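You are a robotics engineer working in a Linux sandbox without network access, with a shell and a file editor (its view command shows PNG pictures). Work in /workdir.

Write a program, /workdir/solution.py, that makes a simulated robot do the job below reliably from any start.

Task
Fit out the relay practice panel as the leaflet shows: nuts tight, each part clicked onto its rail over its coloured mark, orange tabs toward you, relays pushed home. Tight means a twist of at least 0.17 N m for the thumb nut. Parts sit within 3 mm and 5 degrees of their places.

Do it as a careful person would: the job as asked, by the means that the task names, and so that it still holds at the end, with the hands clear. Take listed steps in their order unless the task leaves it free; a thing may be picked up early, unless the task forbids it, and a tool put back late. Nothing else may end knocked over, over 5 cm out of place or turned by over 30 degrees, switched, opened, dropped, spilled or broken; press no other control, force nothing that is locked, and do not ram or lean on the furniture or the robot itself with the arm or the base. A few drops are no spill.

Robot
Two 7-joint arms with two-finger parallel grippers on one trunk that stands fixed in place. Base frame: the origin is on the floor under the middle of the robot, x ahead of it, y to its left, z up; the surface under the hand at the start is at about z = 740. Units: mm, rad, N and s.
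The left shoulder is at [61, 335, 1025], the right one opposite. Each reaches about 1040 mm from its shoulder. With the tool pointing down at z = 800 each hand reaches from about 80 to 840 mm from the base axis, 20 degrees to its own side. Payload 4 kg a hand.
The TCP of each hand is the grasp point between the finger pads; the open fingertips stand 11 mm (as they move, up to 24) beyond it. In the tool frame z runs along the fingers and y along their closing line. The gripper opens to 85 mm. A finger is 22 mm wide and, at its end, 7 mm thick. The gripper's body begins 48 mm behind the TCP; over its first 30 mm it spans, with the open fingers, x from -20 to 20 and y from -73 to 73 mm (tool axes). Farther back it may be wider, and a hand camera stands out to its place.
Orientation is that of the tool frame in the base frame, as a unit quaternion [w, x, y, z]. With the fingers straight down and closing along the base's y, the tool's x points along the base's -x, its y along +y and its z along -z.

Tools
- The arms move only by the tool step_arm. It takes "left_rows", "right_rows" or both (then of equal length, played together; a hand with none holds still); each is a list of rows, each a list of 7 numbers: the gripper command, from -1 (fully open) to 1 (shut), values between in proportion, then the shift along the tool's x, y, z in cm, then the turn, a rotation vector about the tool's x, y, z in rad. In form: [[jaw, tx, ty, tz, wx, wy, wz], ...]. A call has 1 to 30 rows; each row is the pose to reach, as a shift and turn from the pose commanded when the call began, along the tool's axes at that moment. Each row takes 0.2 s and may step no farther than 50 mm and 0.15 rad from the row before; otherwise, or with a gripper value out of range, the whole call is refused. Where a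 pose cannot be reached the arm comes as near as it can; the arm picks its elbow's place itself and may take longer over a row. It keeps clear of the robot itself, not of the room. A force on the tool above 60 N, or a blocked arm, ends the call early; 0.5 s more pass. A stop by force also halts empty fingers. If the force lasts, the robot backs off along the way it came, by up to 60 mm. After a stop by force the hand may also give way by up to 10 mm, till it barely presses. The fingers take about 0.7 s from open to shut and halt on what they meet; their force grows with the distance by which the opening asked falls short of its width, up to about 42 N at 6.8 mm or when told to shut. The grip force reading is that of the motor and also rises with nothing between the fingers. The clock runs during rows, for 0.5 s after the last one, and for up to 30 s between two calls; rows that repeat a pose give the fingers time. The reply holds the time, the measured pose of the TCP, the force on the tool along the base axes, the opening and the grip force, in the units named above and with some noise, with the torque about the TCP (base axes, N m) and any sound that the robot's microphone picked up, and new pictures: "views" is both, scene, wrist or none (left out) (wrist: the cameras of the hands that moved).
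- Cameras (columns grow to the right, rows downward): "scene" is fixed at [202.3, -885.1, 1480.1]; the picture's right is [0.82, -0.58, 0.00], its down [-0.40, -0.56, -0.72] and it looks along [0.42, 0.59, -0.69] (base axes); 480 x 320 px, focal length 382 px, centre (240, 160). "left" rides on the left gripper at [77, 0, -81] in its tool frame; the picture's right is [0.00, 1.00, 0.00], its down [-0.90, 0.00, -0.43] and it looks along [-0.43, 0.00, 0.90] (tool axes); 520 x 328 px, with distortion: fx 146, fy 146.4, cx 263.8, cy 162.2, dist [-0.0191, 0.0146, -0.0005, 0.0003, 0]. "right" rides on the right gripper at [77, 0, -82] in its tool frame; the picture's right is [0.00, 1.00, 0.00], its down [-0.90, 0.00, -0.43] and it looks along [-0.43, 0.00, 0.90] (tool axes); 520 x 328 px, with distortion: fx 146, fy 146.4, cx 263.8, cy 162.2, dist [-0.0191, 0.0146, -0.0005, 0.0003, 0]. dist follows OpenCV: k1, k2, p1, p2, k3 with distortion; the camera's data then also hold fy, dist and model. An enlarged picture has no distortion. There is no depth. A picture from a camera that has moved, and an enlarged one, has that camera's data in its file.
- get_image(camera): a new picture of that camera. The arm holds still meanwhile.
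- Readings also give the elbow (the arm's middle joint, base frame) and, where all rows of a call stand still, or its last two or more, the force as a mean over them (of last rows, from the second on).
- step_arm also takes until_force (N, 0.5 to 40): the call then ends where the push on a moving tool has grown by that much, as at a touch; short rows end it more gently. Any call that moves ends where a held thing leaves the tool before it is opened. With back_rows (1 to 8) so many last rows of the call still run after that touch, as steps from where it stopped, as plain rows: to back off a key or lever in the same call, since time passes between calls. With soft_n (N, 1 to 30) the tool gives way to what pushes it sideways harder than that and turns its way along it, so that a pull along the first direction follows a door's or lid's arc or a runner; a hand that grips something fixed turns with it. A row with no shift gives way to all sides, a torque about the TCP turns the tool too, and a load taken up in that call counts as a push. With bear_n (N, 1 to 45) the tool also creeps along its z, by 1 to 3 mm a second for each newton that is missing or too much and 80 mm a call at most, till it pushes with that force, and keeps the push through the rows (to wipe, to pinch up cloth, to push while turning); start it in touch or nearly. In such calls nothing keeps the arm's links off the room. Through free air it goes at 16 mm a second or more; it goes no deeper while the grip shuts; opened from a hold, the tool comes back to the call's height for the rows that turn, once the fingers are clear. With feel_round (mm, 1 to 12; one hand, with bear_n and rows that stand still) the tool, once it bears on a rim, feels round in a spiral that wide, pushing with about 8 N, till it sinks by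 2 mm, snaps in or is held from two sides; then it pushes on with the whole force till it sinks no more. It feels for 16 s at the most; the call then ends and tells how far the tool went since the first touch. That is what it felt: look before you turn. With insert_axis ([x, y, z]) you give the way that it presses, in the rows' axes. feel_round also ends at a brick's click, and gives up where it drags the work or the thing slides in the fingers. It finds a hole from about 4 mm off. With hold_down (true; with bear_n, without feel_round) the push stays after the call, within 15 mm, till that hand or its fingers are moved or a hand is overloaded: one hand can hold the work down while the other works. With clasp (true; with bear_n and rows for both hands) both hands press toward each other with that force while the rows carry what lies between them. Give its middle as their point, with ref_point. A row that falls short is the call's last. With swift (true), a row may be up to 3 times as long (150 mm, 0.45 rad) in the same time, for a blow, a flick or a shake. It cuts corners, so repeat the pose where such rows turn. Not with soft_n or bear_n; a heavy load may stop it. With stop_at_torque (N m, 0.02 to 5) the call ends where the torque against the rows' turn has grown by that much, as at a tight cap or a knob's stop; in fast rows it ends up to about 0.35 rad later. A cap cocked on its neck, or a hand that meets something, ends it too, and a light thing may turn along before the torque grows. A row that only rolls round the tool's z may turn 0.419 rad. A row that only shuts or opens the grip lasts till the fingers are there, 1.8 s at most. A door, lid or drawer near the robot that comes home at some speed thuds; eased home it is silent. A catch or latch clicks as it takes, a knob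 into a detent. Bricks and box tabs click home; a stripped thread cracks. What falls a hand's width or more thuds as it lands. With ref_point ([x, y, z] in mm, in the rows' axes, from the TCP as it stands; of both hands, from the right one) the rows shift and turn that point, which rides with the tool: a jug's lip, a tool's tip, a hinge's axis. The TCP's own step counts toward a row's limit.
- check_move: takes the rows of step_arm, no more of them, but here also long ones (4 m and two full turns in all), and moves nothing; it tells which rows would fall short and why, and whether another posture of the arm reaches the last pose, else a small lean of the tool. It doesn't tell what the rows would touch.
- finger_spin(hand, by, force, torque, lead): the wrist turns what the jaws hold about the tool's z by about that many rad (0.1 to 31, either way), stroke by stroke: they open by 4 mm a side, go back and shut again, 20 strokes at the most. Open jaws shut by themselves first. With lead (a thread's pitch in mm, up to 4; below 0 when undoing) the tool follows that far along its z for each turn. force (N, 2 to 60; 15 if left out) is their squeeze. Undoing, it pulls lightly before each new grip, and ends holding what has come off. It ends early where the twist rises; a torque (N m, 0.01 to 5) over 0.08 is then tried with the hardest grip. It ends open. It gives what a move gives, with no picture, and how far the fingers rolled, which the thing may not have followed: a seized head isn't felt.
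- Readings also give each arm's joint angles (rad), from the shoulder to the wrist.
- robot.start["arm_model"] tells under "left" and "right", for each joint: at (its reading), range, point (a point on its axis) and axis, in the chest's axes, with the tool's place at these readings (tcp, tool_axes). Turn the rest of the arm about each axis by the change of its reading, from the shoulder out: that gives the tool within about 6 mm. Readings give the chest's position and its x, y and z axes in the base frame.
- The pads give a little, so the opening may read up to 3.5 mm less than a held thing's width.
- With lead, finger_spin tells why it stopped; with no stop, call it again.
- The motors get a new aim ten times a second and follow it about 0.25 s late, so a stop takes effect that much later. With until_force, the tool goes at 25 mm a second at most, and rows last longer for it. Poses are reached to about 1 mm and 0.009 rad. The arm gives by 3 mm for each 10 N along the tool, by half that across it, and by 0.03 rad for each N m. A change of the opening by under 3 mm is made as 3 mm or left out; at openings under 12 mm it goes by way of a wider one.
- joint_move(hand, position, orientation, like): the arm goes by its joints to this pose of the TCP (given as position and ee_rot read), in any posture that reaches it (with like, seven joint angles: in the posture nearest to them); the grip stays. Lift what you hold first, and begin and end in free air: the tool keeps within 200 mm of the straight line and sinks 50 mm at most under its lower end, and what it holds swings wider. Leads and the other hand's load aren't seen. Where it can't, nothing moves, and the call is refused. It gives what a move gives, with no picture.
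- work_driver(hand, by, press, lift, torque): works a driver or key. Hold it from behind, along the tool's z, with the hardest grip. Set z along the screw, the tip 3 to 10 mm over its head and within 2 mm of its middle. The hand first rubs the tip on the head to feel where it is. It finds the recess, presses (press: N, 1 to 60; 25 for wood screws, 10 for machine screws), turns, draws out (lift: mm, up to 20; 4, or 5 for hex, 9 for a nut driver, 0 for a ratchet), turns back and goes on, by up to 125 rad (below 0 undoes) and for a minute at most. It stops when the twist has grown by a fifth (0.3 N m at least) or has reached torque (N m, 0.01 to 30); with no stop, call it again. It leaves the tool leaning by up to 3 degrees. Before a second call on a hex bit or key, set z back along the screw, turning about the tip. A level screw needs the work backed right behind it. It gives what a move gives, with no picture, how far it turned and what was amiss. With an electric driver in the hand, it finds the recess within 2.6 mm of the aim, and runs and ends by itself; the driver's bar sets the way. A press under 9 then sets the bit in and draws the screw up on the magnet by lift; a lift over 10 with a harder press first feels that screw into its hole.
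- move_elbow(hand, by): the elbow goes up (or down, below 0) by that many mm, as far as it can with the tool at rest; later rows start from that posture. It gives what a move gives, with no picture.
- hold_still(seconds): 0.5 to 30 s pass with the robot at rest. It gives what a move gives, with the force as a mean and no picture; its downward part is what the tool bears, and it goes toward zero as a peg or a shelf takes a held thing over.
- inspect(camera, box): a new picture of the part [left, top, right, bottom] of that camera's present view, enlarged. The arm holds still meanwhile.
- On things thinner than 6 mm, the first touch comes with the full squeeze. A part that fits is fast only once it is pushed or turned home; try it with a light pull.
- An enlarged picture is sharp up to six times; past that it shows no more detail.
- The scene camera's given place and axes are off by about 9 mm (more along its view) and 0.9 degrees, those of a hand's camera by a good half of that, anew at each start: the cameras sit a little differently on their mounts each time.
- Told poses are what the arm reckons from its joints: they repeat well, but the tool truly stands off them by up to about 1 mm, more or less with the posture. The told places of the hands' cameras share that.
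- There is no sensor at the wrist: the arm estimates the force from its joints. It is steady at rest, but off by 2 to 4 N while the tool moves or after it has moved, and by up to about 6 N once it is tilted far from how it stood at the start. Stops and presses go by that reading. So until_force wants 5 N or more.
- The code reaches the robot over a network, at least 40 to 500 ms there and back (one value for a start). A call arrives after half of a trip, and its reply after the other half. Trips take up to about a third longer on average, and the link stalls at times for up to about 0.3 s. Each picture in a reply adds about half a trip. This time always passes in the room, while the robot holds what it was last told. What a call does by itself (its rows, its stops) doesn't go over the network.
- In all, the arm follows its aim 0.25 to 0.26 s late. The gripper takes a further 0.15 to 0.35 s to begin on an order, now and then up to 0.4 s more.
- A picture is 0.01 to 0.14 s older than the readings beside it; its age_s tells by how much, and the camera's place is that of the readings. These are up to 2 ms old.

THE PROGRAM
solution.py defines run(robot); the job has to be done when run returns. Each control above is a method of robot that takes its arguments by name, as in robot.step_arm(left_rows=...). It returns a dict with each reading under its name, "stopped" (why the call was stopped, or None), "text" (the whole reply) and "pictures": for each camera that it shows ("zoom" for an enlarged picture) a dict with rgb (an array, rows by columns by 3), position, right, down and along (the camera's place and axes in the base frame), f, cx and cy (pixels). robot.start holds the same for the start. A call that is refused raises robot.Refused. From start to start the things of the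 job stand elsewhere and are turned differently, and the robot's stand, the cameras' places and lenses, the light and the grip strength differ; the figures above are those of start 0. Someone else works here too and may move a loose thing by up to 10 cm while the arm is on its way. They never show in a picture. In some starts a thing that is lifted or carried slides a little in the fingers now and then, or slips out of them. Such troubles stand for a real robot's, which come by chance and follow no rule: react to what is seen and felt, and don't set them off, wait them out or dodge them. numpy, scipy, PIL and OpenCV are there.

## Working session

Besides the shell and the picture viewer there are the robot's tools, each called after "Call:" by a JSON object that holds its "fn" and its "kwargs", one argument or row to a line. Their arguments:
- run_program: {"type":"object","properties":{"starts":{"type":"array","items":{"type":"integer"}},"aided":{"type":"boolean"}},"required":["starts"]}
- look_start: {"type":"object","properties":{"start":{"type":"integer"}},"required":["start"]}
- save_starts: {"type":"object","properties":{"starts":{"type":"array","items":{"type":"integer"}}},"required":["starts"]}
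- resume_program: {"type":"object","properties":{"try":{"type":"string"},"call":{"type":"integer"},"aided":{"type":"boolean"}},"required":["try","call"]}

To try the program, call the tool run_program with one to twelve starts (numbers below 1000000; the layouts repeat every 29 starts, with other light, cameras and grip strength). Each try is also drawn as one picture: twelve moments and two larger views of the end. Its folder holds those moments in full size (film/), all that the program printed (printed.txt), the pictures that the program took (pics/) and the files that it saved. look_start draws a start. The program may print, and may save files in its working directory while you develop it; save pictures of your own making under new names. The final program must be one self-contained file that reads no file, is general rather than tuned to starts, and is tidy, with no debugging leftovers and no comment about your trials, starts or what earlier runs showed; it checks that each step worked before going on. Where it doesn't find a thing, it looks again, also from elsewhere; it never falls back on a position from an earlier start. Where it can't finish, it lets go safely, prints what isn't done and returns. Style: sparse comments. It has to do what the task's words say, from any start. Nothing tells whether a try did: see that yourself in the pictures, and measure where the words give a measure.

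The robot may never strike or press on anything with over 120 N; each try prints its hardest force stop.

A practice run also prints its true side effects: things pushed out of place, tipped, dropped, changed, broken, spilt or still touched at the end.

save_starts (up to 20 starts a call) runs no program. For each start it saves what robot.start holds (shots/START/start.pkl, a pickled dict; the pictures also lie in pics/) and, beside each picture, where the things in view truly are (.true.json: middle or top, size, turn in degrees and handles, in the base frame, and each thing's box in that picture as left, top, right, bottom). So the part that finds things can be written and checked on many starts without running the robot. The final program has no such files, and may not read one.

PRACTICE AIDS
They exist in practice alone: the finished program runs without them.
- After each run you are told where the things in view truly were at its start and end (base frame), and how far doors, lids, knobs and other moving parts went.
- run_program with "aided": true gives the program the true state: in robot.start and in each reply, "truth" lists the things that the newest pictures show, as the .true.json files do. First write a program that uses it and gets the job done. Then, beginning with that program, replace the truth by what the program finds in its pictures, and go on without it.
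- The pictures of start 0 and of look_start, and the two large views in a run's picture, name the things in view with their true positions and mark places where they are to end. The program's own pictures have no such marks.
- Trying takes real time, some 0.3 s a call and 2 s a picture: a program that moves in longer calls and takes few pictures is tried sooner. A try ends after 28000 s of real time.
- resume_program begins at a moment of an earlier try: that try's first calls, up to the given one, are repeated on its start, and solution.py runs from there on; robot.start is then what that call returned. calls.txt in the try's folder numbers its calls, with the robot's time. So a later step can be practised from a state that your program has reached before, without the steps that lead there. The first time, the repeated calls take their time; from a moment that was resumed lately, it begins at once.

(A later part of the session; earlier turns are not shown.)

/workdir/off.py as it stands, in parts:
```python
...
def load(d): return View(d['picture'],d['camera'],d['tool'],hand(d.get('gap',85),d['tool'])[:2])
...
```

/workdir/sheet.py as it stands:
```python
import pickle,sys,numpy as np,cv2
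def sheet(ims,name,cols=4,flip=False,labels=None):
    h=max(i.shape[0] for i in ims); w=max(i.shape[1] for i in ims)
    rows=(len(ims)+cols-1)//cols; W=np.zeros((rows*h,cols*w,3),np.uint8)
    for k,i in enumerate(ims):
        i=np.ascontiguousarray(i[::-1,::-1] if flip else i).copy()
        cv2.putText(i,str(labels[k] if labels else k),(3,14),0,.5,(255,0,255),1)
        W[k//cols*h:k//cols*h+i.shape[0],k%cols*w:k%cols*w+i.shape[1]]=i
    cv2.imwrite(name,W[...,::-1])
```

Call:
{"fn": "run_program", "kwargs": {
  "starts": [135,137,138,139,140,141,142,143,144,155]
}}

```text
start 135: the program ran to its end; ended at 2291 s after 1087 calls; force stops 0; side effects: none; picture: runs/054_start135/film.png
truly, at the start (base frame, mm): perforated plate middle [474.0, 89.0, 760.0], turned -92.0 degrees; mounting rail middle [471.0, 272.0, 760.0], turned -2.0 degrees; mounting rail middle [474.0, 342.0, 760.0], turned -2.0 degrees; thumb nut middle [409.0, 462.0, 749.0], turned -124.0 degrees; thumb nut middle [306.0, 329.0, 749.0], turned -133.0 degrees; thumb nut middle [456.0, 453.0, 749.0], turned 102.0 degrees; thumb nut middle [629.0, 243.0, 749.0], turned -91.0 degrees; wide black relay base middle [434.0, -415.0, 754.0], turned 1.0 degrees; narrow black relay base middle [585.0, -116.0, 751.0], turned -99.0 degrees; grey relay base middle [347.0, -297.0, 754.0], turned -78.0 degrees; blue relay base middle [395.0, -124.0, 751.0], turned 116.0 degrees; circuit breaker middle [562.0, 420.0, 778.0], turned -89.0 degrees; earth bar middle [513.0, 565.0, 748.0], turned 45.0 degrees; grey terminal block middle [318.0, 6.0, 746.0], turned -58.0 degrees; blue terminal block middle [625.0, -390.0, 746.0], turned 79.0 degrees; red terminal block middle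 [625.0, 161.0, 746.0], turned 161.0 degrees
truly, at the end (base frame, mm): perforated plate middle [474.0, 90.0, 760.0], turned -92.0 degrees; mounting rail middle [428.0, 91.0, 767.0], turned 88.0 degrees; mounting rail middle [522.0, 88.0, 767.0], turned -92.0 degrees; thumb nut middle [525.0, 196.0, 773.0], turned 4.0 degrees; thumb nut middle [424.0, -17.0, 773.0], turned -88.0 degrees; thumb nut middle [431.0, 199.0, 773.0], turned 140.0 degrees; thumb nut middle [518.0, -20.0, 773.0], turned -134.0 degrees; wide black relay base middle [424.0, 70.0, 777.0], turned -92.0 degrees; narrow black relay base middle [426.0, 159.0, 777.0], turned -92.0 degrees; grey relay base middle [422.0, 23.0, 777.0], turned -92.0 degrees; blue relay base middle [425.0, 116.0, 777.0], turned -91.0 degrees; circuit breaker middle [523.0, 158.0, 801.0], turned -92.0 degrees; earth bar middle [519.0, 22.0, 782.0], turned -92.0 degrees; grey terminal block middle [522.0, 95.0, 786.0], turned 89.0 degrees; blue terminal block middle [521.0, 69.0, 786.0], turned 88.0 degrees; red terminal block middle [522.0, 108.0, 786.0], turned 88.0 degrees
The panel is fitted out.

start 137: the program ran to its end; ended at 2431 s after 1152 calls; force stops 0; side effects: none; picture: runs/054_start137/film.png
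truly, at the start (base frame, mm): perforated plate middle [533.0, -3.0, 760.0], turned 84.0 degrees; mounting rail middle [459.0, 203.0, 760.0], turned -5.0 degrees; mounting rail middle [464.0, 273.0, 760.0], turned -5.0 degrees; thumb nut middle [303.0, 330.0, 749.0], turned 119.0 degrees; thumb nut middle [462.0, 419.0, 749.0], turned 64.0 degrees; thumb nut middle [368.0, 115.0, 749.0], turned 135.0 degrees; thumb nut middle [384.0, 401.0, 749.0], turned -102.0 degrees; wide black relay base middle [423.0, -518.0, 754.0], turned -75.0 degrees; narrow black relay base middle [753.0, -362.0, 751.0], turned 56.0 degrees; grey relay base middle [328.0, -417.0, 754.0], turned -121.0 degrees; blue relay base middle [376.0, -254.0, 751.0], turned 51.0 degrees; circuit breaker middle [488.0, 343.0, 778.0], turned -82.0 degrees; earth bar middle [520.0, 422.0, 748.0], turned 0.0 degrees; grey terminal block middle [568.0, -341.0, 746.0], turned 157.0 degrees; blue terminal block middle [339.0, -154.0, 746.0], turned 48.0 degrees; red terminal block middle [696.0, -279.0, 746.0], turned -15.0 degrees
truly, at the end (base frame, mm): perforated plate middle [547.0, -8.0, 760.0], turned -88.0 degrees; mounting rail middle [594.0, -7.0, 767.0], turned -88.0 degrees; mounting rail middle [500.0, -11.0, 767.0], turned 92.0 degrees; thumb nut middle [505.0, -118.0, 773.0], turned 64.0 degrees; thumb nut middle [590.0, 101.0, 773.0], turned 32.0 degrees; thumb nut middle [496.0, 97.0, 773.0], turned 157.0 degrees; thumb nut middle [599.0, -114.0, 773.0], turned -105.0 degrees; wide black relay base middle [498.0, -31.0, 777.0], turned -88.0 degrees; narrow black relay base middle [494.0, 57.0, 777.0], turned -87.0 degrees; grey relay base middle [500.0, -78.0, 777.0], turned -88.0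 degrees; blue relay base middle [496.0, 14.0, 777.0], turned -87.0 degrees; circuit breaker middle [591.0, 63.0, 801.0], turned -87.0 degrees; earth bar middle [597.0, -73.0, 782.0], turned 92.0 degrees; grey terminal block middle [594.0, -13.0, 786.0], turned -88.0 degrees; blue terminal block middle [595.0, -26.0, 786.0], turned -88.0 degrees; red terminal block middle [593.0, 13.0, 786.0], turned 92.0 degrees
The panel is fitted out.

start 138: the program ran to its end; ended at 2292 s after 1066 calls; force stops 0; side effects: none; picture: runs/054_start138/film.png
truly, at the start (base frame, mm): perforated plate middle [562.0, -71.0, 760.0], turned -91.0 degrees; mounting rail middle [545.0, 132.0, 760.0], turned -11.0 degrees; mounting rail middle [558.0, 201.0, 760.0], turned -11.0 degrees; thumb nut middle [500.0, 334.0, 749.0], turned 115.0 degrees; thumb nut middle [485.0, 285.0, 749.0], turned -139.0 degrees; thumb nut middle [799.0, 261.0, 749.0], turned 7.0 degrees; thumb nut middle [745.0, 167.0, 749.0], turned 66.0 degrees; wide black relay base middle [647.0, -558.0, 754.0], turned -4.0 degrees; narrow black relay base middle [487.0, -261.0, 754.0], turned -92.0 degrees; grey relay base middle [484.0, -340.0, 754.0], turned 34.0 degrees; blue relay base middle [773.0, -394.0, 751.0], turned -118.0 degrees; circuit breaker middle [600.0, 305.0, 778.0], turned -81.0 degrees; earth bar middle [455.0, 412.0, 748.0], turned 34.0 degrees; grey terminal block middle [475.0, -442.0, 746.0], turned 115.0 degrees; blue terminal block middle [682.0, -310.0, 746.0], turned -90.0 degrees; red terminal block middle [666.0, -391.0, 746.0], turned 44.0 degrees
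truly, at the end (base frame, mm): perforated plate middle [562.0, -71.0, 760.0], turned -92.0 degrees; mounting rail middle [609.0, -72.0, 767.0], turned -92.0 degrees; mounting rail middle [515.0, -69.0, 767.0], turned 88.0 degrees; thumb nut middle [612.0, 36.0, 773.0], turned 157.0 degrees; thumb nut middle [519.0, 39.0, 773.0], turned -46.0 degrees; thumb nut middle [605.0, -180.0, 773.0], turned 2.0 degrees; thumb nut middle [511.0, -177.0, 773.0], turned -133.0 degrees; wide black relay base middle [511.0, -90.0, 777.0], turned -92.0 degrees; narrow black relay base middle [514.0, -1.0, 777.0], turned -92.0 degrees; grey relay base middle [509.0, -137.0, 777.0], turned -92.0 degrees; blue relay base middle [513.0, -44.0, 777.0], turned -92.0 degrees; circuit breaker middle [611.0, -2.0, 801.0], turned -92.0 degrees; earth bar middle [606.0, -138.0, 782.0], turned -92.0 degrees; grey terminal block middle [609.0, -66.0, 786.0], turned 88.0 degrees; blue terminal block middle [608.0, -92.0, 786.0], turned 88.0 degrees; red terminal block middle [609.0, -53.0, 786.0], turned -92.0 degrees
The panel is fitted out.

start 139: the program ran to its end; ended at 2620 s after 1198 calls; force stops 0; side effects: none; picture: runs/054_start139/film.png
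truly, at the start (base frame, mm): perforated plate middle [583.0, -100.0, 760.0], turned -92.0 degrees; mounting rail middle [559.0, 107.0, 760.0], turned 2.0 degrees; mounting rail middle [557.0, 177.0, 760.0], turned 2.0 degrees; thumb nut middle [727.0, 241.0, 749.0], turned -127.0 degrees; thumb nut middle [523.0, 415.0, 749.0], turned -32.0 degrees; thumb nut middle [514.0, 258.0, 749.0], turned 124.0 degrees; thumb nut middle [447.0, 246.0, 749.0], turned -177.0 degrees; wide black relay base middle [497.0, -425.0, 754.0], turned 103.0 degrees; narrow black relay base middle [665.0, -597.0, 751.0], turned -78.0 degrees; grey relay base middle [491.0, -308.0, 754.0], turned -66.0 degrees; blue relay base middle [429.0, -69.0, 751.0], turned -158.0 degrees; circuit breaker middle [640.0, 286.0, 778.0], turned -96.0 degrees; earth bar middle [726.0, 374.0, 748.0], turned 126.0 degrees; grey terminal block middle [746.0, -140.0, 746.0], turned -173.0 degrees; blue terminal block middle [797.0, -525.0, 746.0], turned -176.0 degrees; red terminal block middle [678.0, -288.0, 746.0], turned -62.0 degrees
truly, at the end (base frame, mm): perforated plate middle [580.0, -100.0, 760.0], turned -92.0 degrees; mounting rail middle [626.0, -102.0, 767.0], turned -92.0 degrees; mounting rail middle [533.0, -98.0, 767.0], turned -92.0 degrees; thumb nut middle [528.0, -206.0, 773.0], turned -132.0 degrees; thumb nut middle [631.0, 6.0, 773.0], turned 168.0 degrees; thumb nut middle [537.0, 10.0, 773.0], turned 4.0 degrees; thumb nut middle [622.0, -210.0, 773.0], turned 63.0 degrees; wide black relay base middle [529.0, -119.0, 777.0], turned -93.0 degrees; narrow black relay base middle [533.0, -30.0, 777.0], turned -92.0 degrees; grey relay base middle [527.0, -166.0, 777.0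], turned -93.0 degrees; blue relay base middle [531.0, -73.0, 777.0], turned -92.0 degrees; circuit breaker middle [630.0, -32.0, 801.0], turned -92.0 degrees; earth bar middle [624.0, -168.0, 782.0], turned 88.0 degrees; grey terminal block middle [626.0, -108.0, 786.0], turned 87.0 degrees; blue terminal block middle [626.0, -121.0, 786.0], turned -93.0 degrees; red terminal block middle [627.0, -82.0, 786.0], turned -93.0 degrees
The panel is fitted out.

start 140: the program ran to its end; ended at 2655 s after 1119 calls; force stops 0; side effects: none; picture: runs/054_start140/film.png
truly, at the start (base frame, mm): perforated plate middle [506.0, -106.0, 760.0], turned -89.0 degrees; mounting rail middle [485.0, 101.0, 760.0], turned 0.0 degrees; mounting rail middle [484.0, 171.0, 760.0], turned 0.0 degrees; thumb nut middle [617.0, 315.0, 749.0], turned 91.0 degrees; thumb nut middle [380.0, 321.0, 749.0], turned -162.0 degrees; thumb nut middle [361.0, 246.0, 749.0], turned -20.0 degrees; thumb nut middle [495.0, 281.0, 749.0], turned -99.0 degrees; wide black relay base middle [359.0, -81.0, 754.0], turned -16.0 degrees; narrow black relay base middle [350.0, -285.0, 751.0], turned 107.0 degrees; grey relay base middle [438.0, -576.0, 754.0], turned -114.0 degrees; blue relay base middle [330.0, -376.0, 751.0], turned -177.0 degrees; circuit breaker middle [462.0, 242.0, 778.0], turned -90.0 degrees; earth bar middle [315.0, 144.0, 748.0], turned 112.0 degrees; grey terminal block middle [667.0, -522.0, 746.0], turned -174.0 degrees; blue terminal block middle [575.0, -272.0, 746.0], turned -88.0 degrees; red terminal block middle [405.0, -365.0, 746.0], turned 156.0 degrees
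truly, at the end (base frame, mm): perforated plate middle [506.0, -106.0, 760.0], turned -89.0 degrees; mounting rail middle [459.0, -108.0, 767.0], turned 91.0 degrees; mounting rail middle [553.0, -105.0, 767.0], turned -89.0 degrees; thumb nut middle [457.0, 1.0, 773.0], turned 10.0 degrees; thumb nut middle [551.0, 3.0, 773.0], turned 114.0 degrees; thumb nut middle [555.0, -213.0, 773.0], turned 78.0 degrees; thumb nut middle [461.0, -215.0, 773.0], turned 107.0 degrees; wide black relay base middle [456.0, -128.0, 777.0], turned -89.0 degrees; narrow black relay base middle [454.0, -39.0, 777.0], turned -89.0 degrees; grey relay base middle [457.0, -175.0, 777.0], turned -89.0 degrees; blue relay base middle [455.0, -82.0, 777.0], turned -89.0 degrees; circuit breaker middle [551.0, -35.0, 801.0], turned -89.0 degrees; earth bar middle [554.0, -171.0, 782.0], turned 91.0 degrees; grey terminal block middle [553.0, -112.0, 786.0], turned -89.0 degrees; blue terminal block middle [553.0, -125.0, 786.0], turned -88.0 degrees; red terminal block middle [552.0, -86.0, 786.0], turned 91.0 degrees
The panel is fitted out.

start 141: the program ran to its end; ended at 2264 s after 1115 calls; force stops 0; side effects: none; picture: runs/054_start141/film.png
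truly, at the start (base frame, mm): perforated plate middle [444.0, 16.0, 760.0], turned -164.0 degrees; mounting rail middle [475.0, 190.0, 760.0], turned 0.0 degrees; mounting rail middle [475.0, 260.0, 760.0], turned 0.0 degrees; thumb nut middle [773.0, 241.0, 749.0], turned -94.0 degrees; thumb nut middle [466.0, 354.0, 749.0], turned 82.0 degrees; thumb nut middle [427.0, 437.0, 749.0], turned -43.0 degrees; thumb nut middle [327.0, 448.0, 749.0], turned 56.0 degrees; wide black relay base middle [381.0, -478.0, 754.0], turned -116.0 degrees; narrow black relay base middle [287.0, -214.0, 751.0], turned 67.0 degrees; grey relay base middle [560.0, -212.0, 754.0], turned -11.0 degrees; blue relay base middle [418.0, -180.0, 751.0], turned 171.0 degrees; circuit breaker middle [575.0, 337.0, 778.0], turned -71.0 degrees; earth bar middle [321.0, 325.0, 748.0], turned -10.0 degrees; grey terminal block middle [738.0, -424.0, 746.0], turned -70.0 degrees; blue terminal block middle [638.0, 45.0, 746.0], turned -171.0 degrees; red terminal block middle [579.0, -372.0, 746.0], turned 47.0 degrees
truly, at the end (base frame, mm): perforated plate middle [431.0, 8.0, 760.0], turned -92.0 degrees; mounting rail middle [384.0, 11.0, 767.0], turned 88.0 degrees; mounting rail middle [478.0, 8.0, 767.0], turned -92.0 degrees; thumb nut middle [381.0, -98.0, 773.0], turned 42.0 degrees; thumb nut middle [387.0, 118.0, 773.0], turned -27.0 degrees; thumb nut middle [475.0, -101.0, 773.0], turned 45.0 degrees; thumb nut middle [481.0, 115.0, 773.0], turned -47.0 degrees; wide black relay base middle [380.0, -11.0, 777.0], turned -92.0 degrees; narrow black relay base middle [383.0, 78.0, 777.0], turned -92.0 degrees; grey relay base middle [379.0, -58.0, 777.0], turned -92.0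 degrees; blue relay base middle [382.0, 35.0, 777.0], turned -91.0 degrees; circuit breaker middle [480.0, 77.0, 801.0], turned -91.0 degrees; earth bar middle [476.0, -59.0, 782.0], turned 89.0 degrees; grey terminal block middle [478.0, 0.0, 786.0], turned -92.0 degrees; blue terminal block middle [477.0, -13.0, 786.0], turned 88.0 degrees; red terminal block middle [479.0, 26.0, 786.0], turned 88.0 degrees
The panel is fitted out.

start 142: the program ran to its end; ended at 2398 s after 1114 calls; force stops 0; side effects: none; picture: runs/054_start142/film.png
truly, at the start (base frame, mm): perforated plate middle [361.0, 52.0, 760.0], turned 92.0 degrees; mounting rail middle [434.0, 262.0, 760.0], turned 1.0 degrees; mounting rail middle [434.0, 332.0, 760.0], turned 1.0 degrees; thumb nut middle [592.0, 331.0, 749.0], turned -104.0 degrees; thumb nut middle [604.0, 481.0, 749.0], turned -22.0 degrees; thumb nut middle [346.0, 469.0, 749.0], turned -161.0 degrees; thumb nut middle [264.0, 374.0, 749.0], turned -83.0 degrees; wide black relay base middle [294.0, -286.0, 754.0], turned -83.0 degrees; narrow black relay base middle [302.0, -185.0, 751.0], turned -134.0 degrees; grey relay base middle [581.0, -102.0, 754.0], turned 63.0 degrees; blue relay base middle [571.0, -217.0, 751.0], turned -180.0 degrees; circuit breaker middle [576.0, 419.0, 778.0], turned -76.0 degrees; earth bar middle [454.0, 448.0, 748.0], turned 118.0 degrees; grey terminal block middle [653.0, -215.0, 746.0], turned 179.0 degrees; blue terminal block middle [517.0, 133.0, 746.0], turned -150.0 degrees; red terminal block middle [448.0, -443.0, 746.0], turned -96.0 degrees
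truly, at the end (base frame, mm): perforated plate middle [360.0, 59.0, 760.0], turned -92.0 degrees; mounting rail middle [407.0, 58.0, 767.0], turned 88.0 degrees; mounting rail middle [313.0, 60.0, 767.0], turned 88.0 degrees; thumb nut middle [403.0, -51.0, 773.0], turned -45.0 degrees; thumb nut middle [412.0, 165.0, 773.0], turned 160.0 degrees; thumb nut middle [318.0, 169.0, 773.0], turned -32.0 degrees; thumb nut middle [309.0, -47.0, 773.0], turned -91.0 degrees; wide black relay base middle [310.0, 40.0, 777.0], turned -92.0 degrees; narrow black relay base middle [313.0, 129.0, 777.0], turned -92.0 degrees; grey relay base middle [308.0, -7.0, 777.0], turned -92.0 degrees; blue relay base middle [312.0, 86.0, 777.0], turned -92.0 degrees; circuit breaker middle [410.0, 127.0, 801.0], turned -92.0 degrees; earth bar middle [405.0, -9.0, 782.0], turned 88.0 degrees; grey terminal block middle [407.0, 51.0, 786.0], turned 88.0 degrees; blue terminal block middle [407.0, 38.0, 786.0], turned 88.0 degrees; red terminal block middle [408.0, 77.0, 786.0], turned 88.0 degrees
The panel is fitted out.

start 143: the program ran to its end; ended at 2317 s after 1167 calls; force stops 0; side effects: none; picture: runs/054_start143/film.png
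truly, at the start (base frame, mm): perforated plate middle [516.0, -56.0, 760.0], turned -26.0 degrees; mounting rail middle [522.0, 150.0, 760.0], turned -4.0 degrees; mounting rail middle [527.0, 219.0, 760.0], turned -4.0 degrees; thumb nut middle [713.0, 208.0, 749.0], turned 65.0 degrees; thumb nut middle [365.0, 165.0, 749.0], turned -71.0 degrees; thumb nut middle [709.0, 355.0, 749.0], turned -132.0 degrees; thumb nut middle [408.0, 363.0, 749.0], turned -144.0 degrees; wide black relay base middle [728.0, -436.0, 754.0], turned -22.0 degrees; narrow black relay base middle [431.0, -247.0, 751.0], turned -70.0 degrees; grey relay base middle [405.0, -439.0, 754.0], turned -92.0 degrees; blue relay base middle [553.0, -576.0, 751.0], turned 150.0 degrees; circuit breaker middle [567.0, 287.0, 778.0], turned -87.0 degrees; earth bar middle [807.0, 163.0, 748.0], turned 43.0 degrees; grey terminal block middle [459.0, -352.0, 746.0], turned 80.0 degrees; blue terminal block middle [643.0, -398.0, 746.0], turned 26.0 degrees; red terminal block middle [651.0, -534.0, 746.0], turned 32.0 degrees
truly, at the end (base frame, mm): perforated plate middle [518.0, -55.0, 760.0], turned -87.0 degrees; mounting rail middle [565.0, -54.0, 767.0], turned -87.0 degrees; mounting rail middle [471.0, -58.0, 767.0], turned -88.0 degrees; thumb nut middle [476.0, -165.0, 773.0], turned -81.0 degrees; thumb nut middle [570.0, -161.0, 773.0], turned -167.0 degrees; thumb nut middle [467.0, 51.0, 773.0], turned -175.0 degrees; thumb nut middle [561.0, 55.0, 773.0], turned 140.0 degrees; wide black relay base middle [469.0, -78.0, 777.0], turned -87.0 degrees; narrow black relay base middle [465.0, 11.0, 777.0], turned -87.0 degrees; grey relay base middle [471.0, -125.0, 777.0],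 turned -87.0 degrees; blue relay base middle [467.0, -32.0, 777.0], turned -88.0 degrees; circuit breaker middle [562.0, 17.0, 801.0], turned -88.0 degrees; earth bar middle [568.0, -119.0, 782.0], turned 91.0 degrees; grey terminal block middle [565.0, -47.0, 786.0], turned 92.0 degrees; blue terminal block middle [566.0, -73.0, 786.0], turned 92.0 degrees; red terminal block middle [564.0, -34.0, 786.0], turned 93.0 degrees
The panel is fitted out.

start 144: the program ran to its end; ended at 2675 s after 1091 calls; force stops 0; side effects: none; picture: runs/054_start144/film.png
truly, at the start (base frame, mm): perforated plate middle [561.0, -34.0, 760.0], turned -92.0 degrees; mounting rail middle [544.0, 154.0, 760.0], turned -1.0 degrees; mounting rail middle [545.0, 224.0, 760.0], turned -1.0 degrees; thumb nut middle [462.0, 299.0, 749.0], turned -21.0 degrees; thumb nut middle [380.0, 97.0, 749.0], turned 36.0 degrees; thumb nut middle [529.0, 290.0, 749.0], turned -103.0 degrees; thumb nut middle [369.0, 400.0, 749.0], turned 27.0 degrees; wide black relay base middle [398.0, -373.0, 754.0], turned 77.0 degrees; narrow black relay base middle [382.0, -102.0, 751.0], turned 160.0 degrees; grey relay base middle [706.0, -513.0, 754.0], turned 56.0 degrees; blue relay base middle [408.0, -270.0, 751.0], turned -99.0 degrees; circuit breaker middle [615.0, 284.0, 778.0], turned -98.0 degrees; earth bar middle [367.0, 201.0, 748.0], turned 147.0 degrees; grey terminal block middle [707.0, -402.0, 746.0], turned 17.0 degrees; blue terminal block middle [603.0, -265.0, 746.0], turned 166.0 degrees; red terminal block middle [415.0, -498.0, 746.0], turned -54.0 degrees
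truly, at the end (base frame, mm): perforated plate middle [561.0, -34.0, 760.0], turned -93.0 degrees; mounting rail middle [608.0, -36.0, 767.0], turned -93.0 degrees; mounting rail middle [513.0, -32.0, 767.0], turned -93.0 degrees; thumb nut middle [519.0, 77.0, 773.0], turned -180.0 degrees; thumb nut middle [602.0, -144.0, 773.0], turned -46.0 degrees; thumb nut middle [508.0, -139.0, 773.0], turned -177.0 degrees; thumb nut middle [613.0, 72.0, 773.0], turned -177.0 degrees; wide black relay base middle [510.0, -52.0, 777.0], turned -93.0 degrees; narrow black relay base middle [514.0, 37.0, 777.0], turned -93.0 degrees; grey relay base middle [507.0, -99.0, 777.0], turned -93.0 degrees; blue relay base middle [512.0, -6.0, 777.0], turned -93.0 degrees; circuit breaker middle [611.0, 34.0, 801.0], turned -93.0 degrees; earth bar middle [604.0, -102.0, 782.0], turned -93.0 degrees; grey terminal block middle [607.0, -43.0, 786.0], turned 87.0 degrees; blue terminal block middle [607.0, -56.0, 786.0], turned 87.0 degrees; red terminal block middle [609.0, -17.0, 786.0], turned 87.0 degrees
The panel is fitted out.

start 155: the program ran to its end; ended at 2412 s after 1096 calls; force stops 0; side effects: none; picture: runs/054_start155/film.png
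truly, at the start (base frame, mm): perforated plate middle [530.0, 90.0, 760.0], turned -90.0 degrees; mounting rail middle [556.0, 272.0, 760.0], turned 4.0 degrees; mounting rail middle [551.0, 341.0, 760.0], turned 4.0 degrees; thumb nut middle [415.0, 604.0, 749.0], turned -38.0 degrees; thumb nut middle [387.0, 386.0, 749.0], turned 148.0 degrees; thumb nut middle [543.0, 582.0, 749.0], turned 142.0 degrees; thumb nut middle [606.0, 413.0, 749.0], turned 70.0 degrees; wide black relay base middle [723.0, -340.0, 754.0], turned 53.0 degrees; narrow black relay base middle [367.0, 6.0, 751.0], turned -19.0 degrees; grey relay base middle [392.0, -280.0, 754.0], turned -104.0 degrees; blue relay base middle [449.0, -181.0, 751.0], turned -72.0 degrees; circuit breaker middle [610.0, 483.0, 778.0], turned -63.0 degrees; earth bar middle [486.0, 478.0, 748.0], turned -170.0 degrees; grey terminal block middle [625.0, -163.0, 746.0], turned -158.0 degrees; blue terminal block middle [709.0, -178.0, 746.0], turned -21.0 degrees; red terminal block middle [397.0, -393.0, 746.0], turned -79.0 degrees
truly, at the end (base frame, mm): perforated plate middle [529.0, 89.0, 760.0], turned -90.0 degrees; mounting rail middle [576.0, 89.0, 767.0], turned 90.0 degrees; mounting rail middle [482.0, 89.0, 767.0], turned -90.0 degrees; thumb nut middle [576.0, 197.0, 773.0], turned -100.0 degrees; thumb nut middle [482.0, -19.0, 773.0], turned 75.0 degrees; thumb nut middle [482.0, 197.0, 773.0], turned -65.0 degrees; thumb nut middle [576.0, -19.0, 773.0], turned 22.0 degrees; wide black relay base middle [479.0, 68.0, 777.0], turned -91.0 degrees; narrow black relay base middle [479.0, 157.0, 777.0], turned -90.0 degrees; grey relay base middle [479.0, 21.0, 777.0], turned -90.0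 degrees; blue relay base middle [479.0, 114.0, 777.0], turned -90.0 degrees; circuit breaker middle [576.0, 159.0, 801.0], turned -90.0 degrees; earth bar middle [576.0, 23.0, 782.0], turned -90.0 degrees; grey terminal block middle [576.0, 95.0, 786.0], turned 90.0 degrees; blue terminal block middle [576.0, 69.0, 786.0], turned 90.0 degrees; red terminal block middle [576.0, 108.0, 786.0], turned 90.0 degrees
The panel is fitted out.
```

```bash
cd /workdir && export OMP_NUM_THREADS=1; cat ends.py meas.py mis.py r5.py; ls runs/054_start135; python3 ends.py 054; python3 mis.py 054
```

```text
import sys,glob,cv2
from sheet import sheet
ims=[];lab=[]
for d in sorted(glob.glob(f'runs/{sys.argv[1]}_start*')):
    f=sorted(glob.glob(d+'/film/*.png'))[-1]; i=cv2.imread(f)[...,::-1]; ims.append(i); lab.append(d.split('_')[-1])
print(i.shape); sheet(ims,'v/ends.png',cols=3,labels=lab)
import sys,re,numpy as np
want={'wide black relay base':[(21.2,-49.5)],'narrow black relay base':[(-68.9,-49.5)],'grey relay base':[(68.8,-49.5)],'blue relay base':[(-25.5,-49.5)],
'circuit breaker':[(-70.9,47.5)],'earth bar':[(66.7,47.5)],'grey terminal block':[(-6.6,47.5),(6.6,47.5)],'blue terminal block':[(19.8,47.5)],'red terminal block':[(-19.8,47.5)]}
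names=list(want)
for l in open(sys.argv[1]):
    k,*v=l.split(); v=np.array(v,float).reshape(-1,2)
    nuts=v[:4]; c=nuts.mean(0)
    left=nuts[nuts[:,1]>c[1]].mean(0); right=nuts[nuts[:,1]<c[1]].mean(0)
    x=(right-left)/np.linalg.norm(right-left); y=np.array([-x[1],x[0]])
    out=[]
    for n,p in zip(names,v[4:]):
        q=np.array([(p-c)@x,(p-c)@y]); d=min((q-w for w in want[n]),key=np.linalg.norm); out.append('%+.1f,%+.1f'%tuple(d))
    print(k,' '.join(out))
import sys,glob,os,cv2,numpy as np
from sheet import sheet
pre=sys.argv[1]; ims=[];lab=[]
num=lambda f:int(os.path.basename(f).split('_')[0])
for d in sorted(glob.glob(f'runs/{pre}_start*')):
    c=[l.split() for l in open(d+'/calls.txt') if l[0].isdigit()]; n=[x[-1] for x in c]
    fs=sorted(glob.glob(d+'/pics/*_zoom.png'),key=num); ins=[i for i,x in enumerate(n) if x=='inspect']
    for i in range(80,len(n)-1):
        if not d.endswith("036_start90") and n[i]==n[i+1]=='hold_still' and n[i-1]!='hold_still':
            j=np.searchsorted(ins,i)
            print(d,i,num(fs[j-1]),' '.join(x[0] for x in n[i-14:i]),'|',' '.join(x[0] for x in n[i:i+14]))
            for k in (j-4,j-3,j-2,j-1,j,j+1,j+2):
                ims.append(cv2.resize(cv2.imread(fs[k])[...,::-1],None,fx=.45,fy=.45,interpolation=cv2.INTER_AREA)); lab.append(f"{d.split('start')[-1]} {num(fs[k])}"+('*' if k==j-1 else ''))
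for p in range(0,len(ims),63): sheet(ims[p:p+63],f'v/mis{p//63}.png',cols=7,flip=True,labels=lab[p:p+63])
import glob,re,sys
for p in sys.argv[1:]:
  for d in sorted(glob.glob(f'runs/{p}_start*')):
    c=[l.split() for l in open(d+'/calls.txt') if l[0].isdigit()]; s=''.join(x[-1][0] for x in c)
    s=s[s.rindex('f'):]
    print(d[5:].replace('_start',':'),' '.join(str(len(m.group(1))-6) for m in re.finditer(r'(?<=ssii)(s{7,})',s)))
calls.txt
film
film.png
pics
printed.txt
solution.py
(400, 640, 3)
runs/054_start137 351 391 s s s f s s s i s s s i s i | h h s s s i s i s i s i s s
runs/054_start140 340 386 s i i s s s f s s s i s s i | h h s s s i s i s i s i s s
runs/054_start140 355 402 h s s s i s i s i s i s s i | h h s s s i s i s i s i s s
runs/054_start141 278 311 s s f s s s i s i s i s s s | h h s s s i s i s i s i s i
runs/054_start143 755 804 s s i i s i s s i s i s s s | h h s s s i s i s i s i s i
runs/054_start144 935 998 s s s s s s s i i s i s s i | h h s s s i s i s i s i s i
runs/054_start155 405 450 i i s s s f s s s i s i s i | h h s s s i s i s i s i s s
```

View /workdir/v/ends.png

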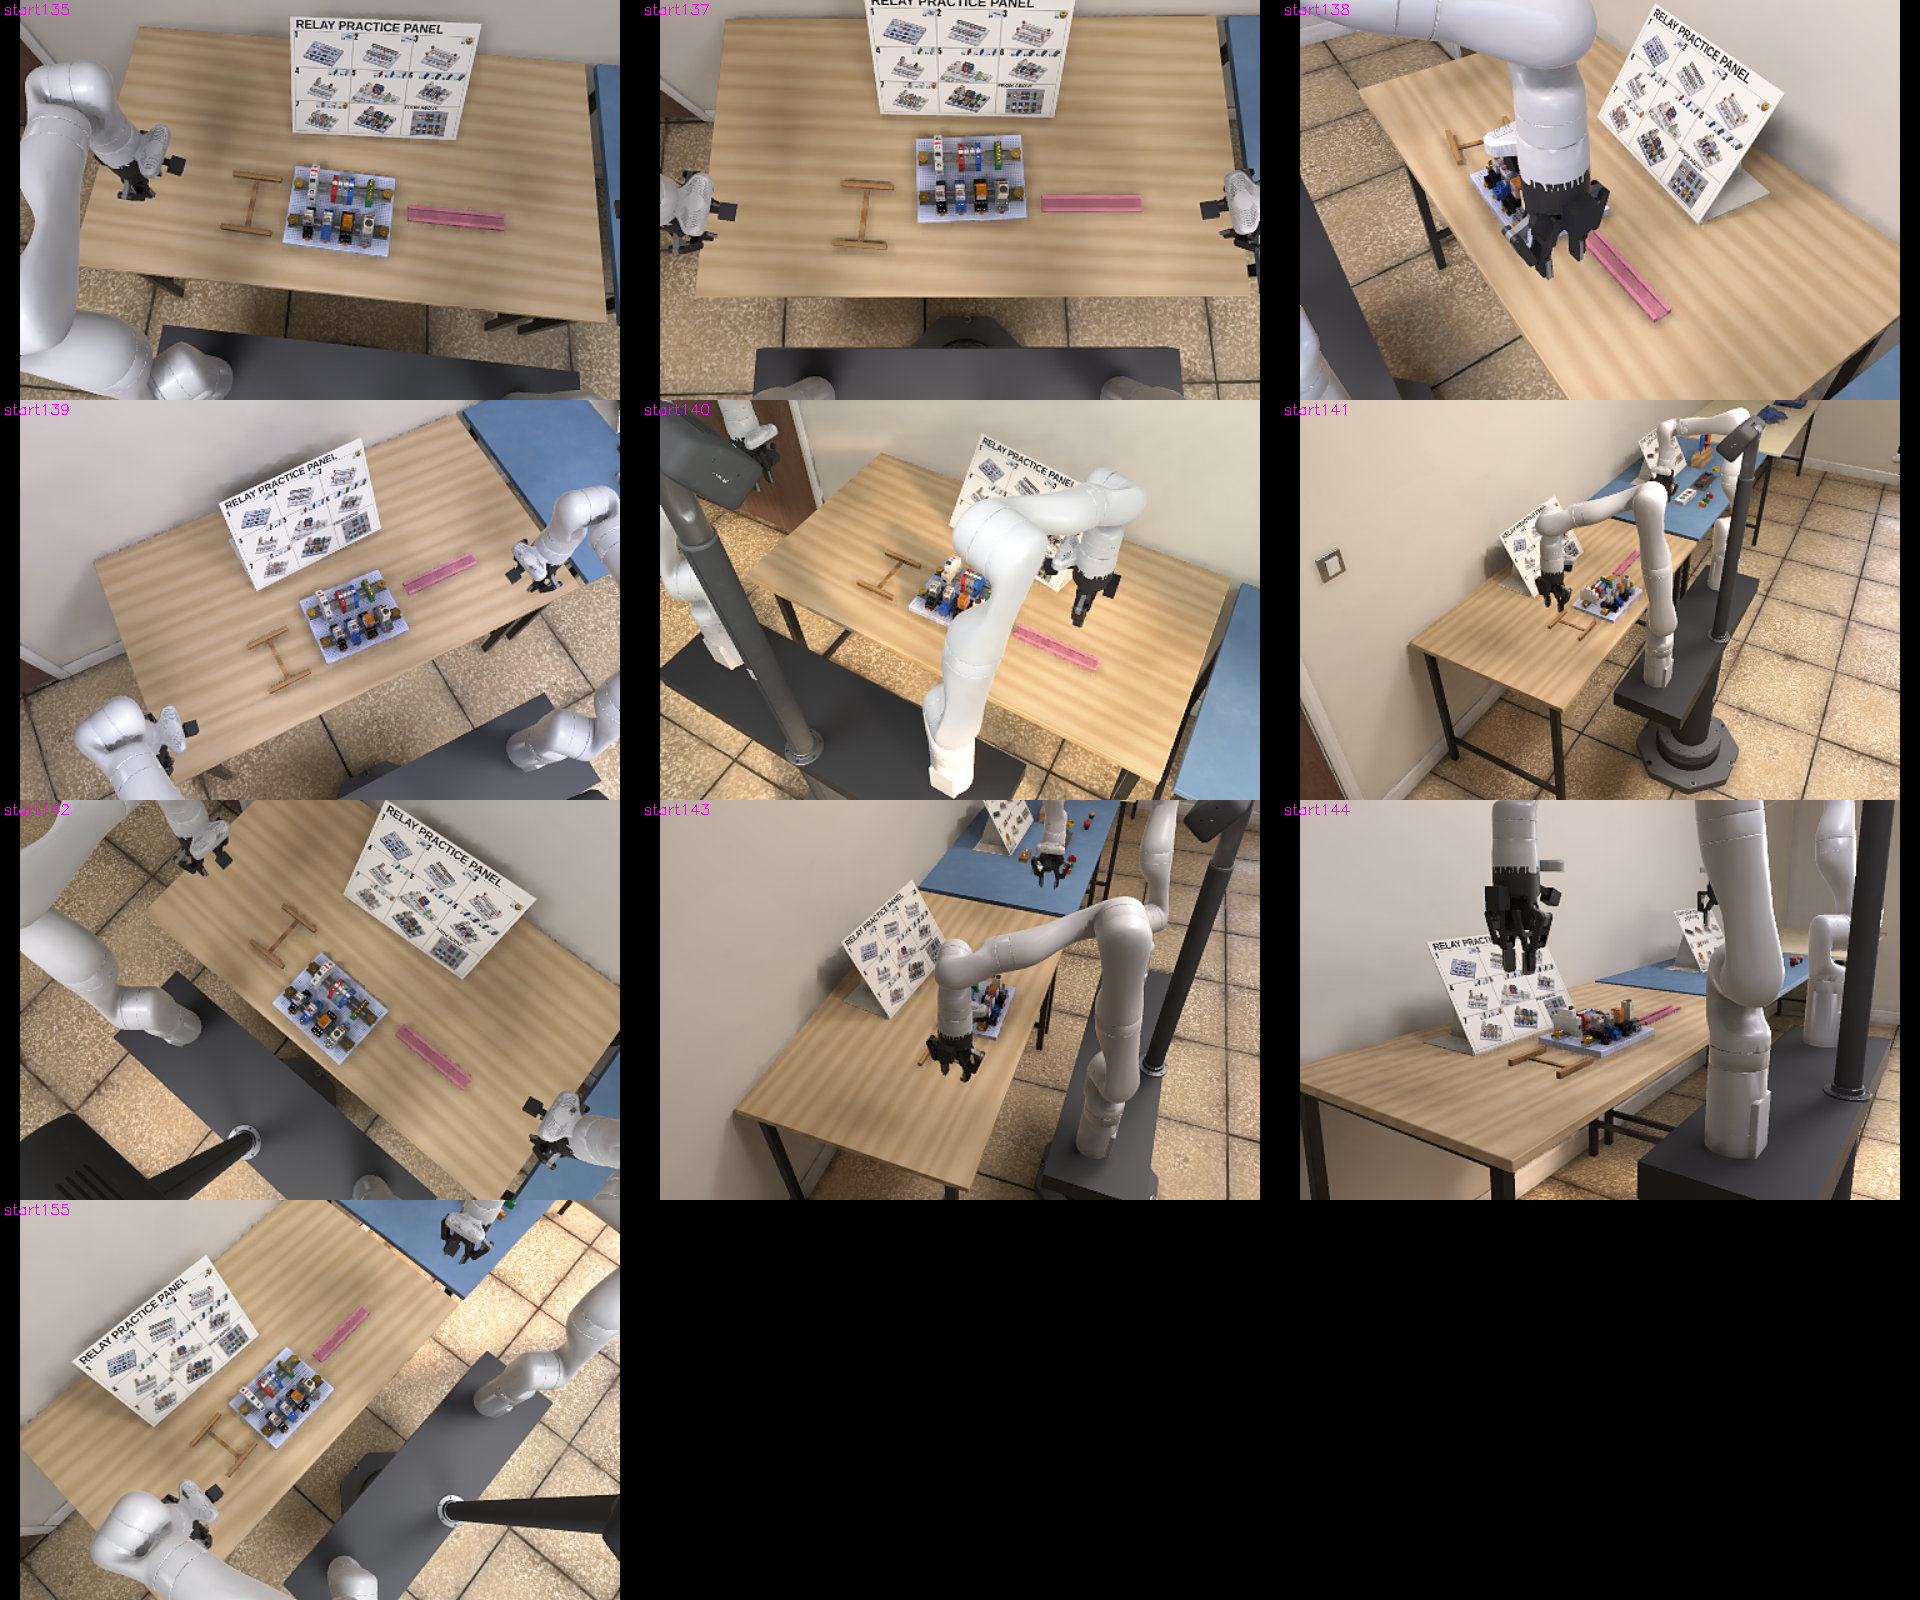

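View /workdir/v/mis0.png

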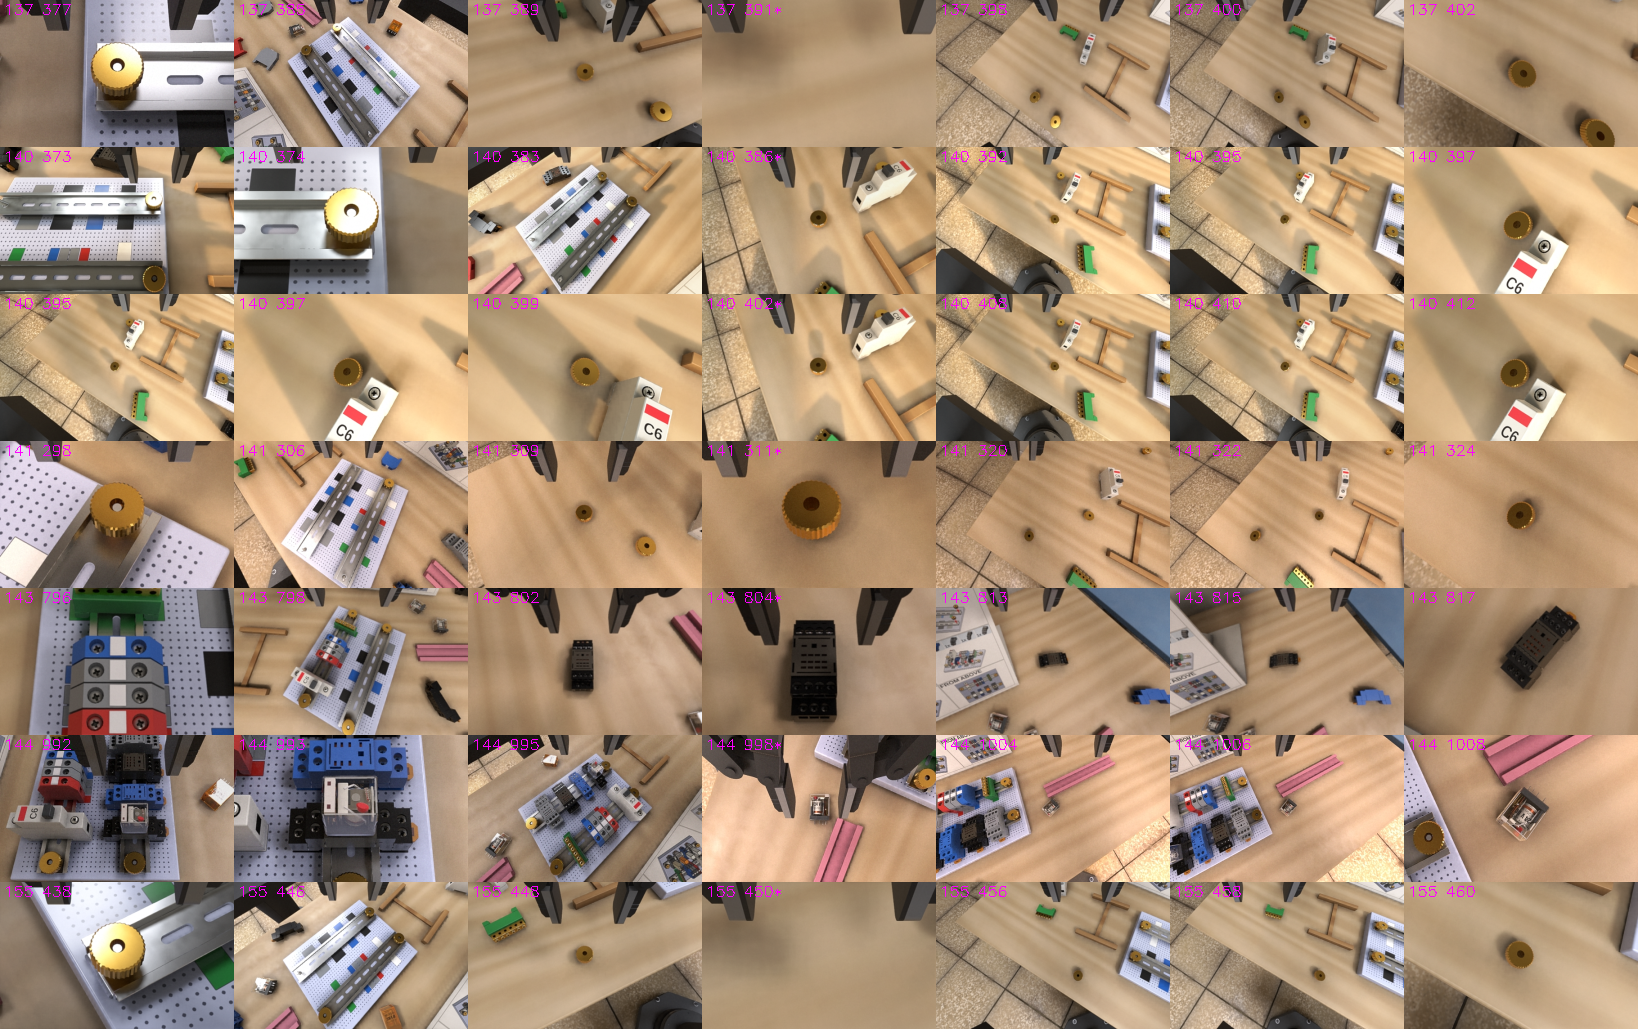

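```bash
cd /workdir && export OMP_NUM_THREADS=1 && cat > v/m054.txt <<'E'
135 525 196 424 -17 431 199 518 -20 424 70 426 159 422 23 425 116 523 158 519 22 522 95 521 69 522 108
137 505 -118 590 101 496 97 599 -114 498 -31 494 57 500 -78 496 14 591 63 597 -73 594 -13 595 -26 593 13
138 612 36 519 39 605 -180 511 -177 511 -90 514 -1 509 -137 513 -44 611 -2 606 -138 609 -66 608 -92 609 -53
139 528 -206 631 6 537 10 622 -210 529 -119 533 -30 527 -166 531 -73 630 -32 624 -168 626 -108 626 -121 627 -82
140 457 1 551 3 555 -213 461 -215 456 -128 454 -39 457 -175 455 -82 551 -35 554 -171 553 -112 553 -125 552 -86
141 381 -98 387 118 475 -101 481 115 380 -11 383 78 379 -58 382 35 480 77 476 -59 478 0 477 -13 479 26
142 403 -51 412 165 318 169 309 -47 310 40 313 129 308 -7 312 86 410 127 405 -9 407 51 407 38 408 77
143 476 -165 570 -161 467 51 561 55 469 -78 465 11 471 -125 467 -32 562 17 568 -119 565 -47 566 -73 564 -34
144 519 77 602 -144 508 -139 613 72 510 -52 514 37 507 -99 512 -6 611 34 604 -102 607 -43 607 -56 609 -17
155 576 197 482 -19 482 197 576 -19 479 68 479 157 479 21 479 114 576 159 576 23 576 95 576 69 576 108
E
python3 meas.py v/m054.txt; python3 r5.py 054
cat > s2.py <<'E'
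import glob,os,cv2,json,numpy as np
from sheet import sheet
num=lambda f:int(os.path.basename(f).split('_')[0])
ims=[];lab=[]
for d in sorted(glob.glob('runs/054_start*')):
    fs=sorted(glob.glob(d+'/pics/*_zoom.png'),key=num)
    for f in fs[-2:]: ims.append(cv2.resize(cv2.imread(f)[...,::-1],None,fx=.9,fy=.9,interpolation=cv2.INTER_AREA)); lab.append(d[-3:]+' %d'%num(f))
sheet(ims,'v/a.png',cols=4,flip=True,labels=lab)
def aim(d,n,z=750):
    p=json.load(open(f'runs/054_start{d}/pics/{n:03d}_zoom.json')); h,w=cv2.imread(f'runs/054_start{d}/pics/{n:03d}_zoom.png').shape[:2]
    r=np.array(p['along'])+np.array(p['right'])*(w/2-p['cx'])/p['f']+np.array(p['down'])*(h/2-p['cy'])/p['f']; o=np.array(p['position'])
    return (o+r*(z-o[2])/r[2])[:2].round()
for d,a,b in ((137,391,402),(140,386,397),(140,402,412),(141,311,324),(143,804,817),(144,998,1008),(155,450,460)): print(d,aim(d,a),aim(d,b))
E
python3 s2.py
```

```text
135 -0.1,-0.3 +1.0,-1.2 -0.6,-0.8 +0.6,-0.8 +0.9,-1.2 -0.7,-0.8 -0.4,-0.2 -0.8,-0.4 -0.2,-0.6
137 -0.8,-0.9 +1.2,-1.2 -1.3,-0.9 +0.9,-1.0 +1.3,-1.0 -0.2,-0.7 -0.2,-1.2 -0.3,-0.8 +0.2,-1.1
138 +0.0,-0.5 +1.1,-0.6 -0.5,-0.9 +0.7,-0.1 +0.7,-0.7 -0.8,-0.9 +0.5,-0.4 +0.1,-0.5 +0.7,-0.9
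139 -0.1,-0.2 +0.9,+0.1 -0.7,-0.2 +0.5,-0.1 +0.9,+0.1 -0.6,-0.2 -0.5,-0.7 -0.8,-0.2 -0.2,-0.8
140 -0.1,-0.9 +0.9,-1.3 -0.7,-0.8 +0.6,-1.0 +0.7,-1.2 -0.8,-0.7 +0.3,-0.6 +0.1,-0.9 +0.7,-1.1
141 -0.3,-0.9 +0.8,-0.4 -0.9,-0.6 +0.4,-0.2 +1.1,-0.4 -0.5,-0.6 +0.6,-0.3 +0.4,-0.9 +1.0,-0.0
142 -0.1,-0.2 +0.9,-0.9 -0.7,-0.2 +0.5,-0.1 +0.9,-0.9 -0.6,-0.2 -0.5,-0.7 -0.8,-0.2 -0.2,-0.8
143 -0.3,-0.9 +0.7,-1.2 -0.8,-0.9 +0.4,-1.0 +0.8,-1.0 -0.7,-0.7 +0.5,-0.7 +0.2,-0.8 +0.7,-1.2
144 -0.2,+0.0 +0.9,-0.5 -0.7,-0.6 +0.5,-0.3 +0.9,-0.5 -0.5,-0.6 +0.5,-0.6 +0.3,+0.1 +0.9,+0.1
155 -0.2,-0.5 +0.9,-0.5 -0.8,-0.5 +0.5,-0.5 +0.9,-0.5 -0.7,-0.5 +0.6,-0.5 +0.2,-0.5 +0.8,-0.5
054:135 4 3 4 3 4 3 2 3 4 3 8 4 6 6
054:137 4 4 3 5 3 4 3 3 6 4 6 6 6 5
054:138 5 3 5 3 5 3 3 4 4 5 7 7 6 5
054:139 6 5 5 3 6 7 3 4 4 3 5 8 6 6 7
054:140 5 4 5 3 5 3 4 4 6 4 6 5 7 7
054:141 4 3 3 3 3 2 3 3 4 4 5 4 4 5
054:142 3 3 3 3 2 4 2 3 5 4 5 5 5 7
054:143 5 5 3 3 3 3 3 3 4 5 6 6 6 6
054:144 3 3 4 5 5 4 5 4 4 5 6 6 5 6
054:155 3 5 4 4 5 3 6 3 3 3 6 5 6 5
137 [381. 403.] [312. 393.]
140 [363. 253.] [505. 283.]
140 [364. 253.] [507. 282.]
141 [425. 441.] [350. 478.]
143 [ 726. -436.] [ 739. -416.]
144 [ 483. -224.] [ 498. -220.]
155 [385. 382.] [380. 292.]
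```

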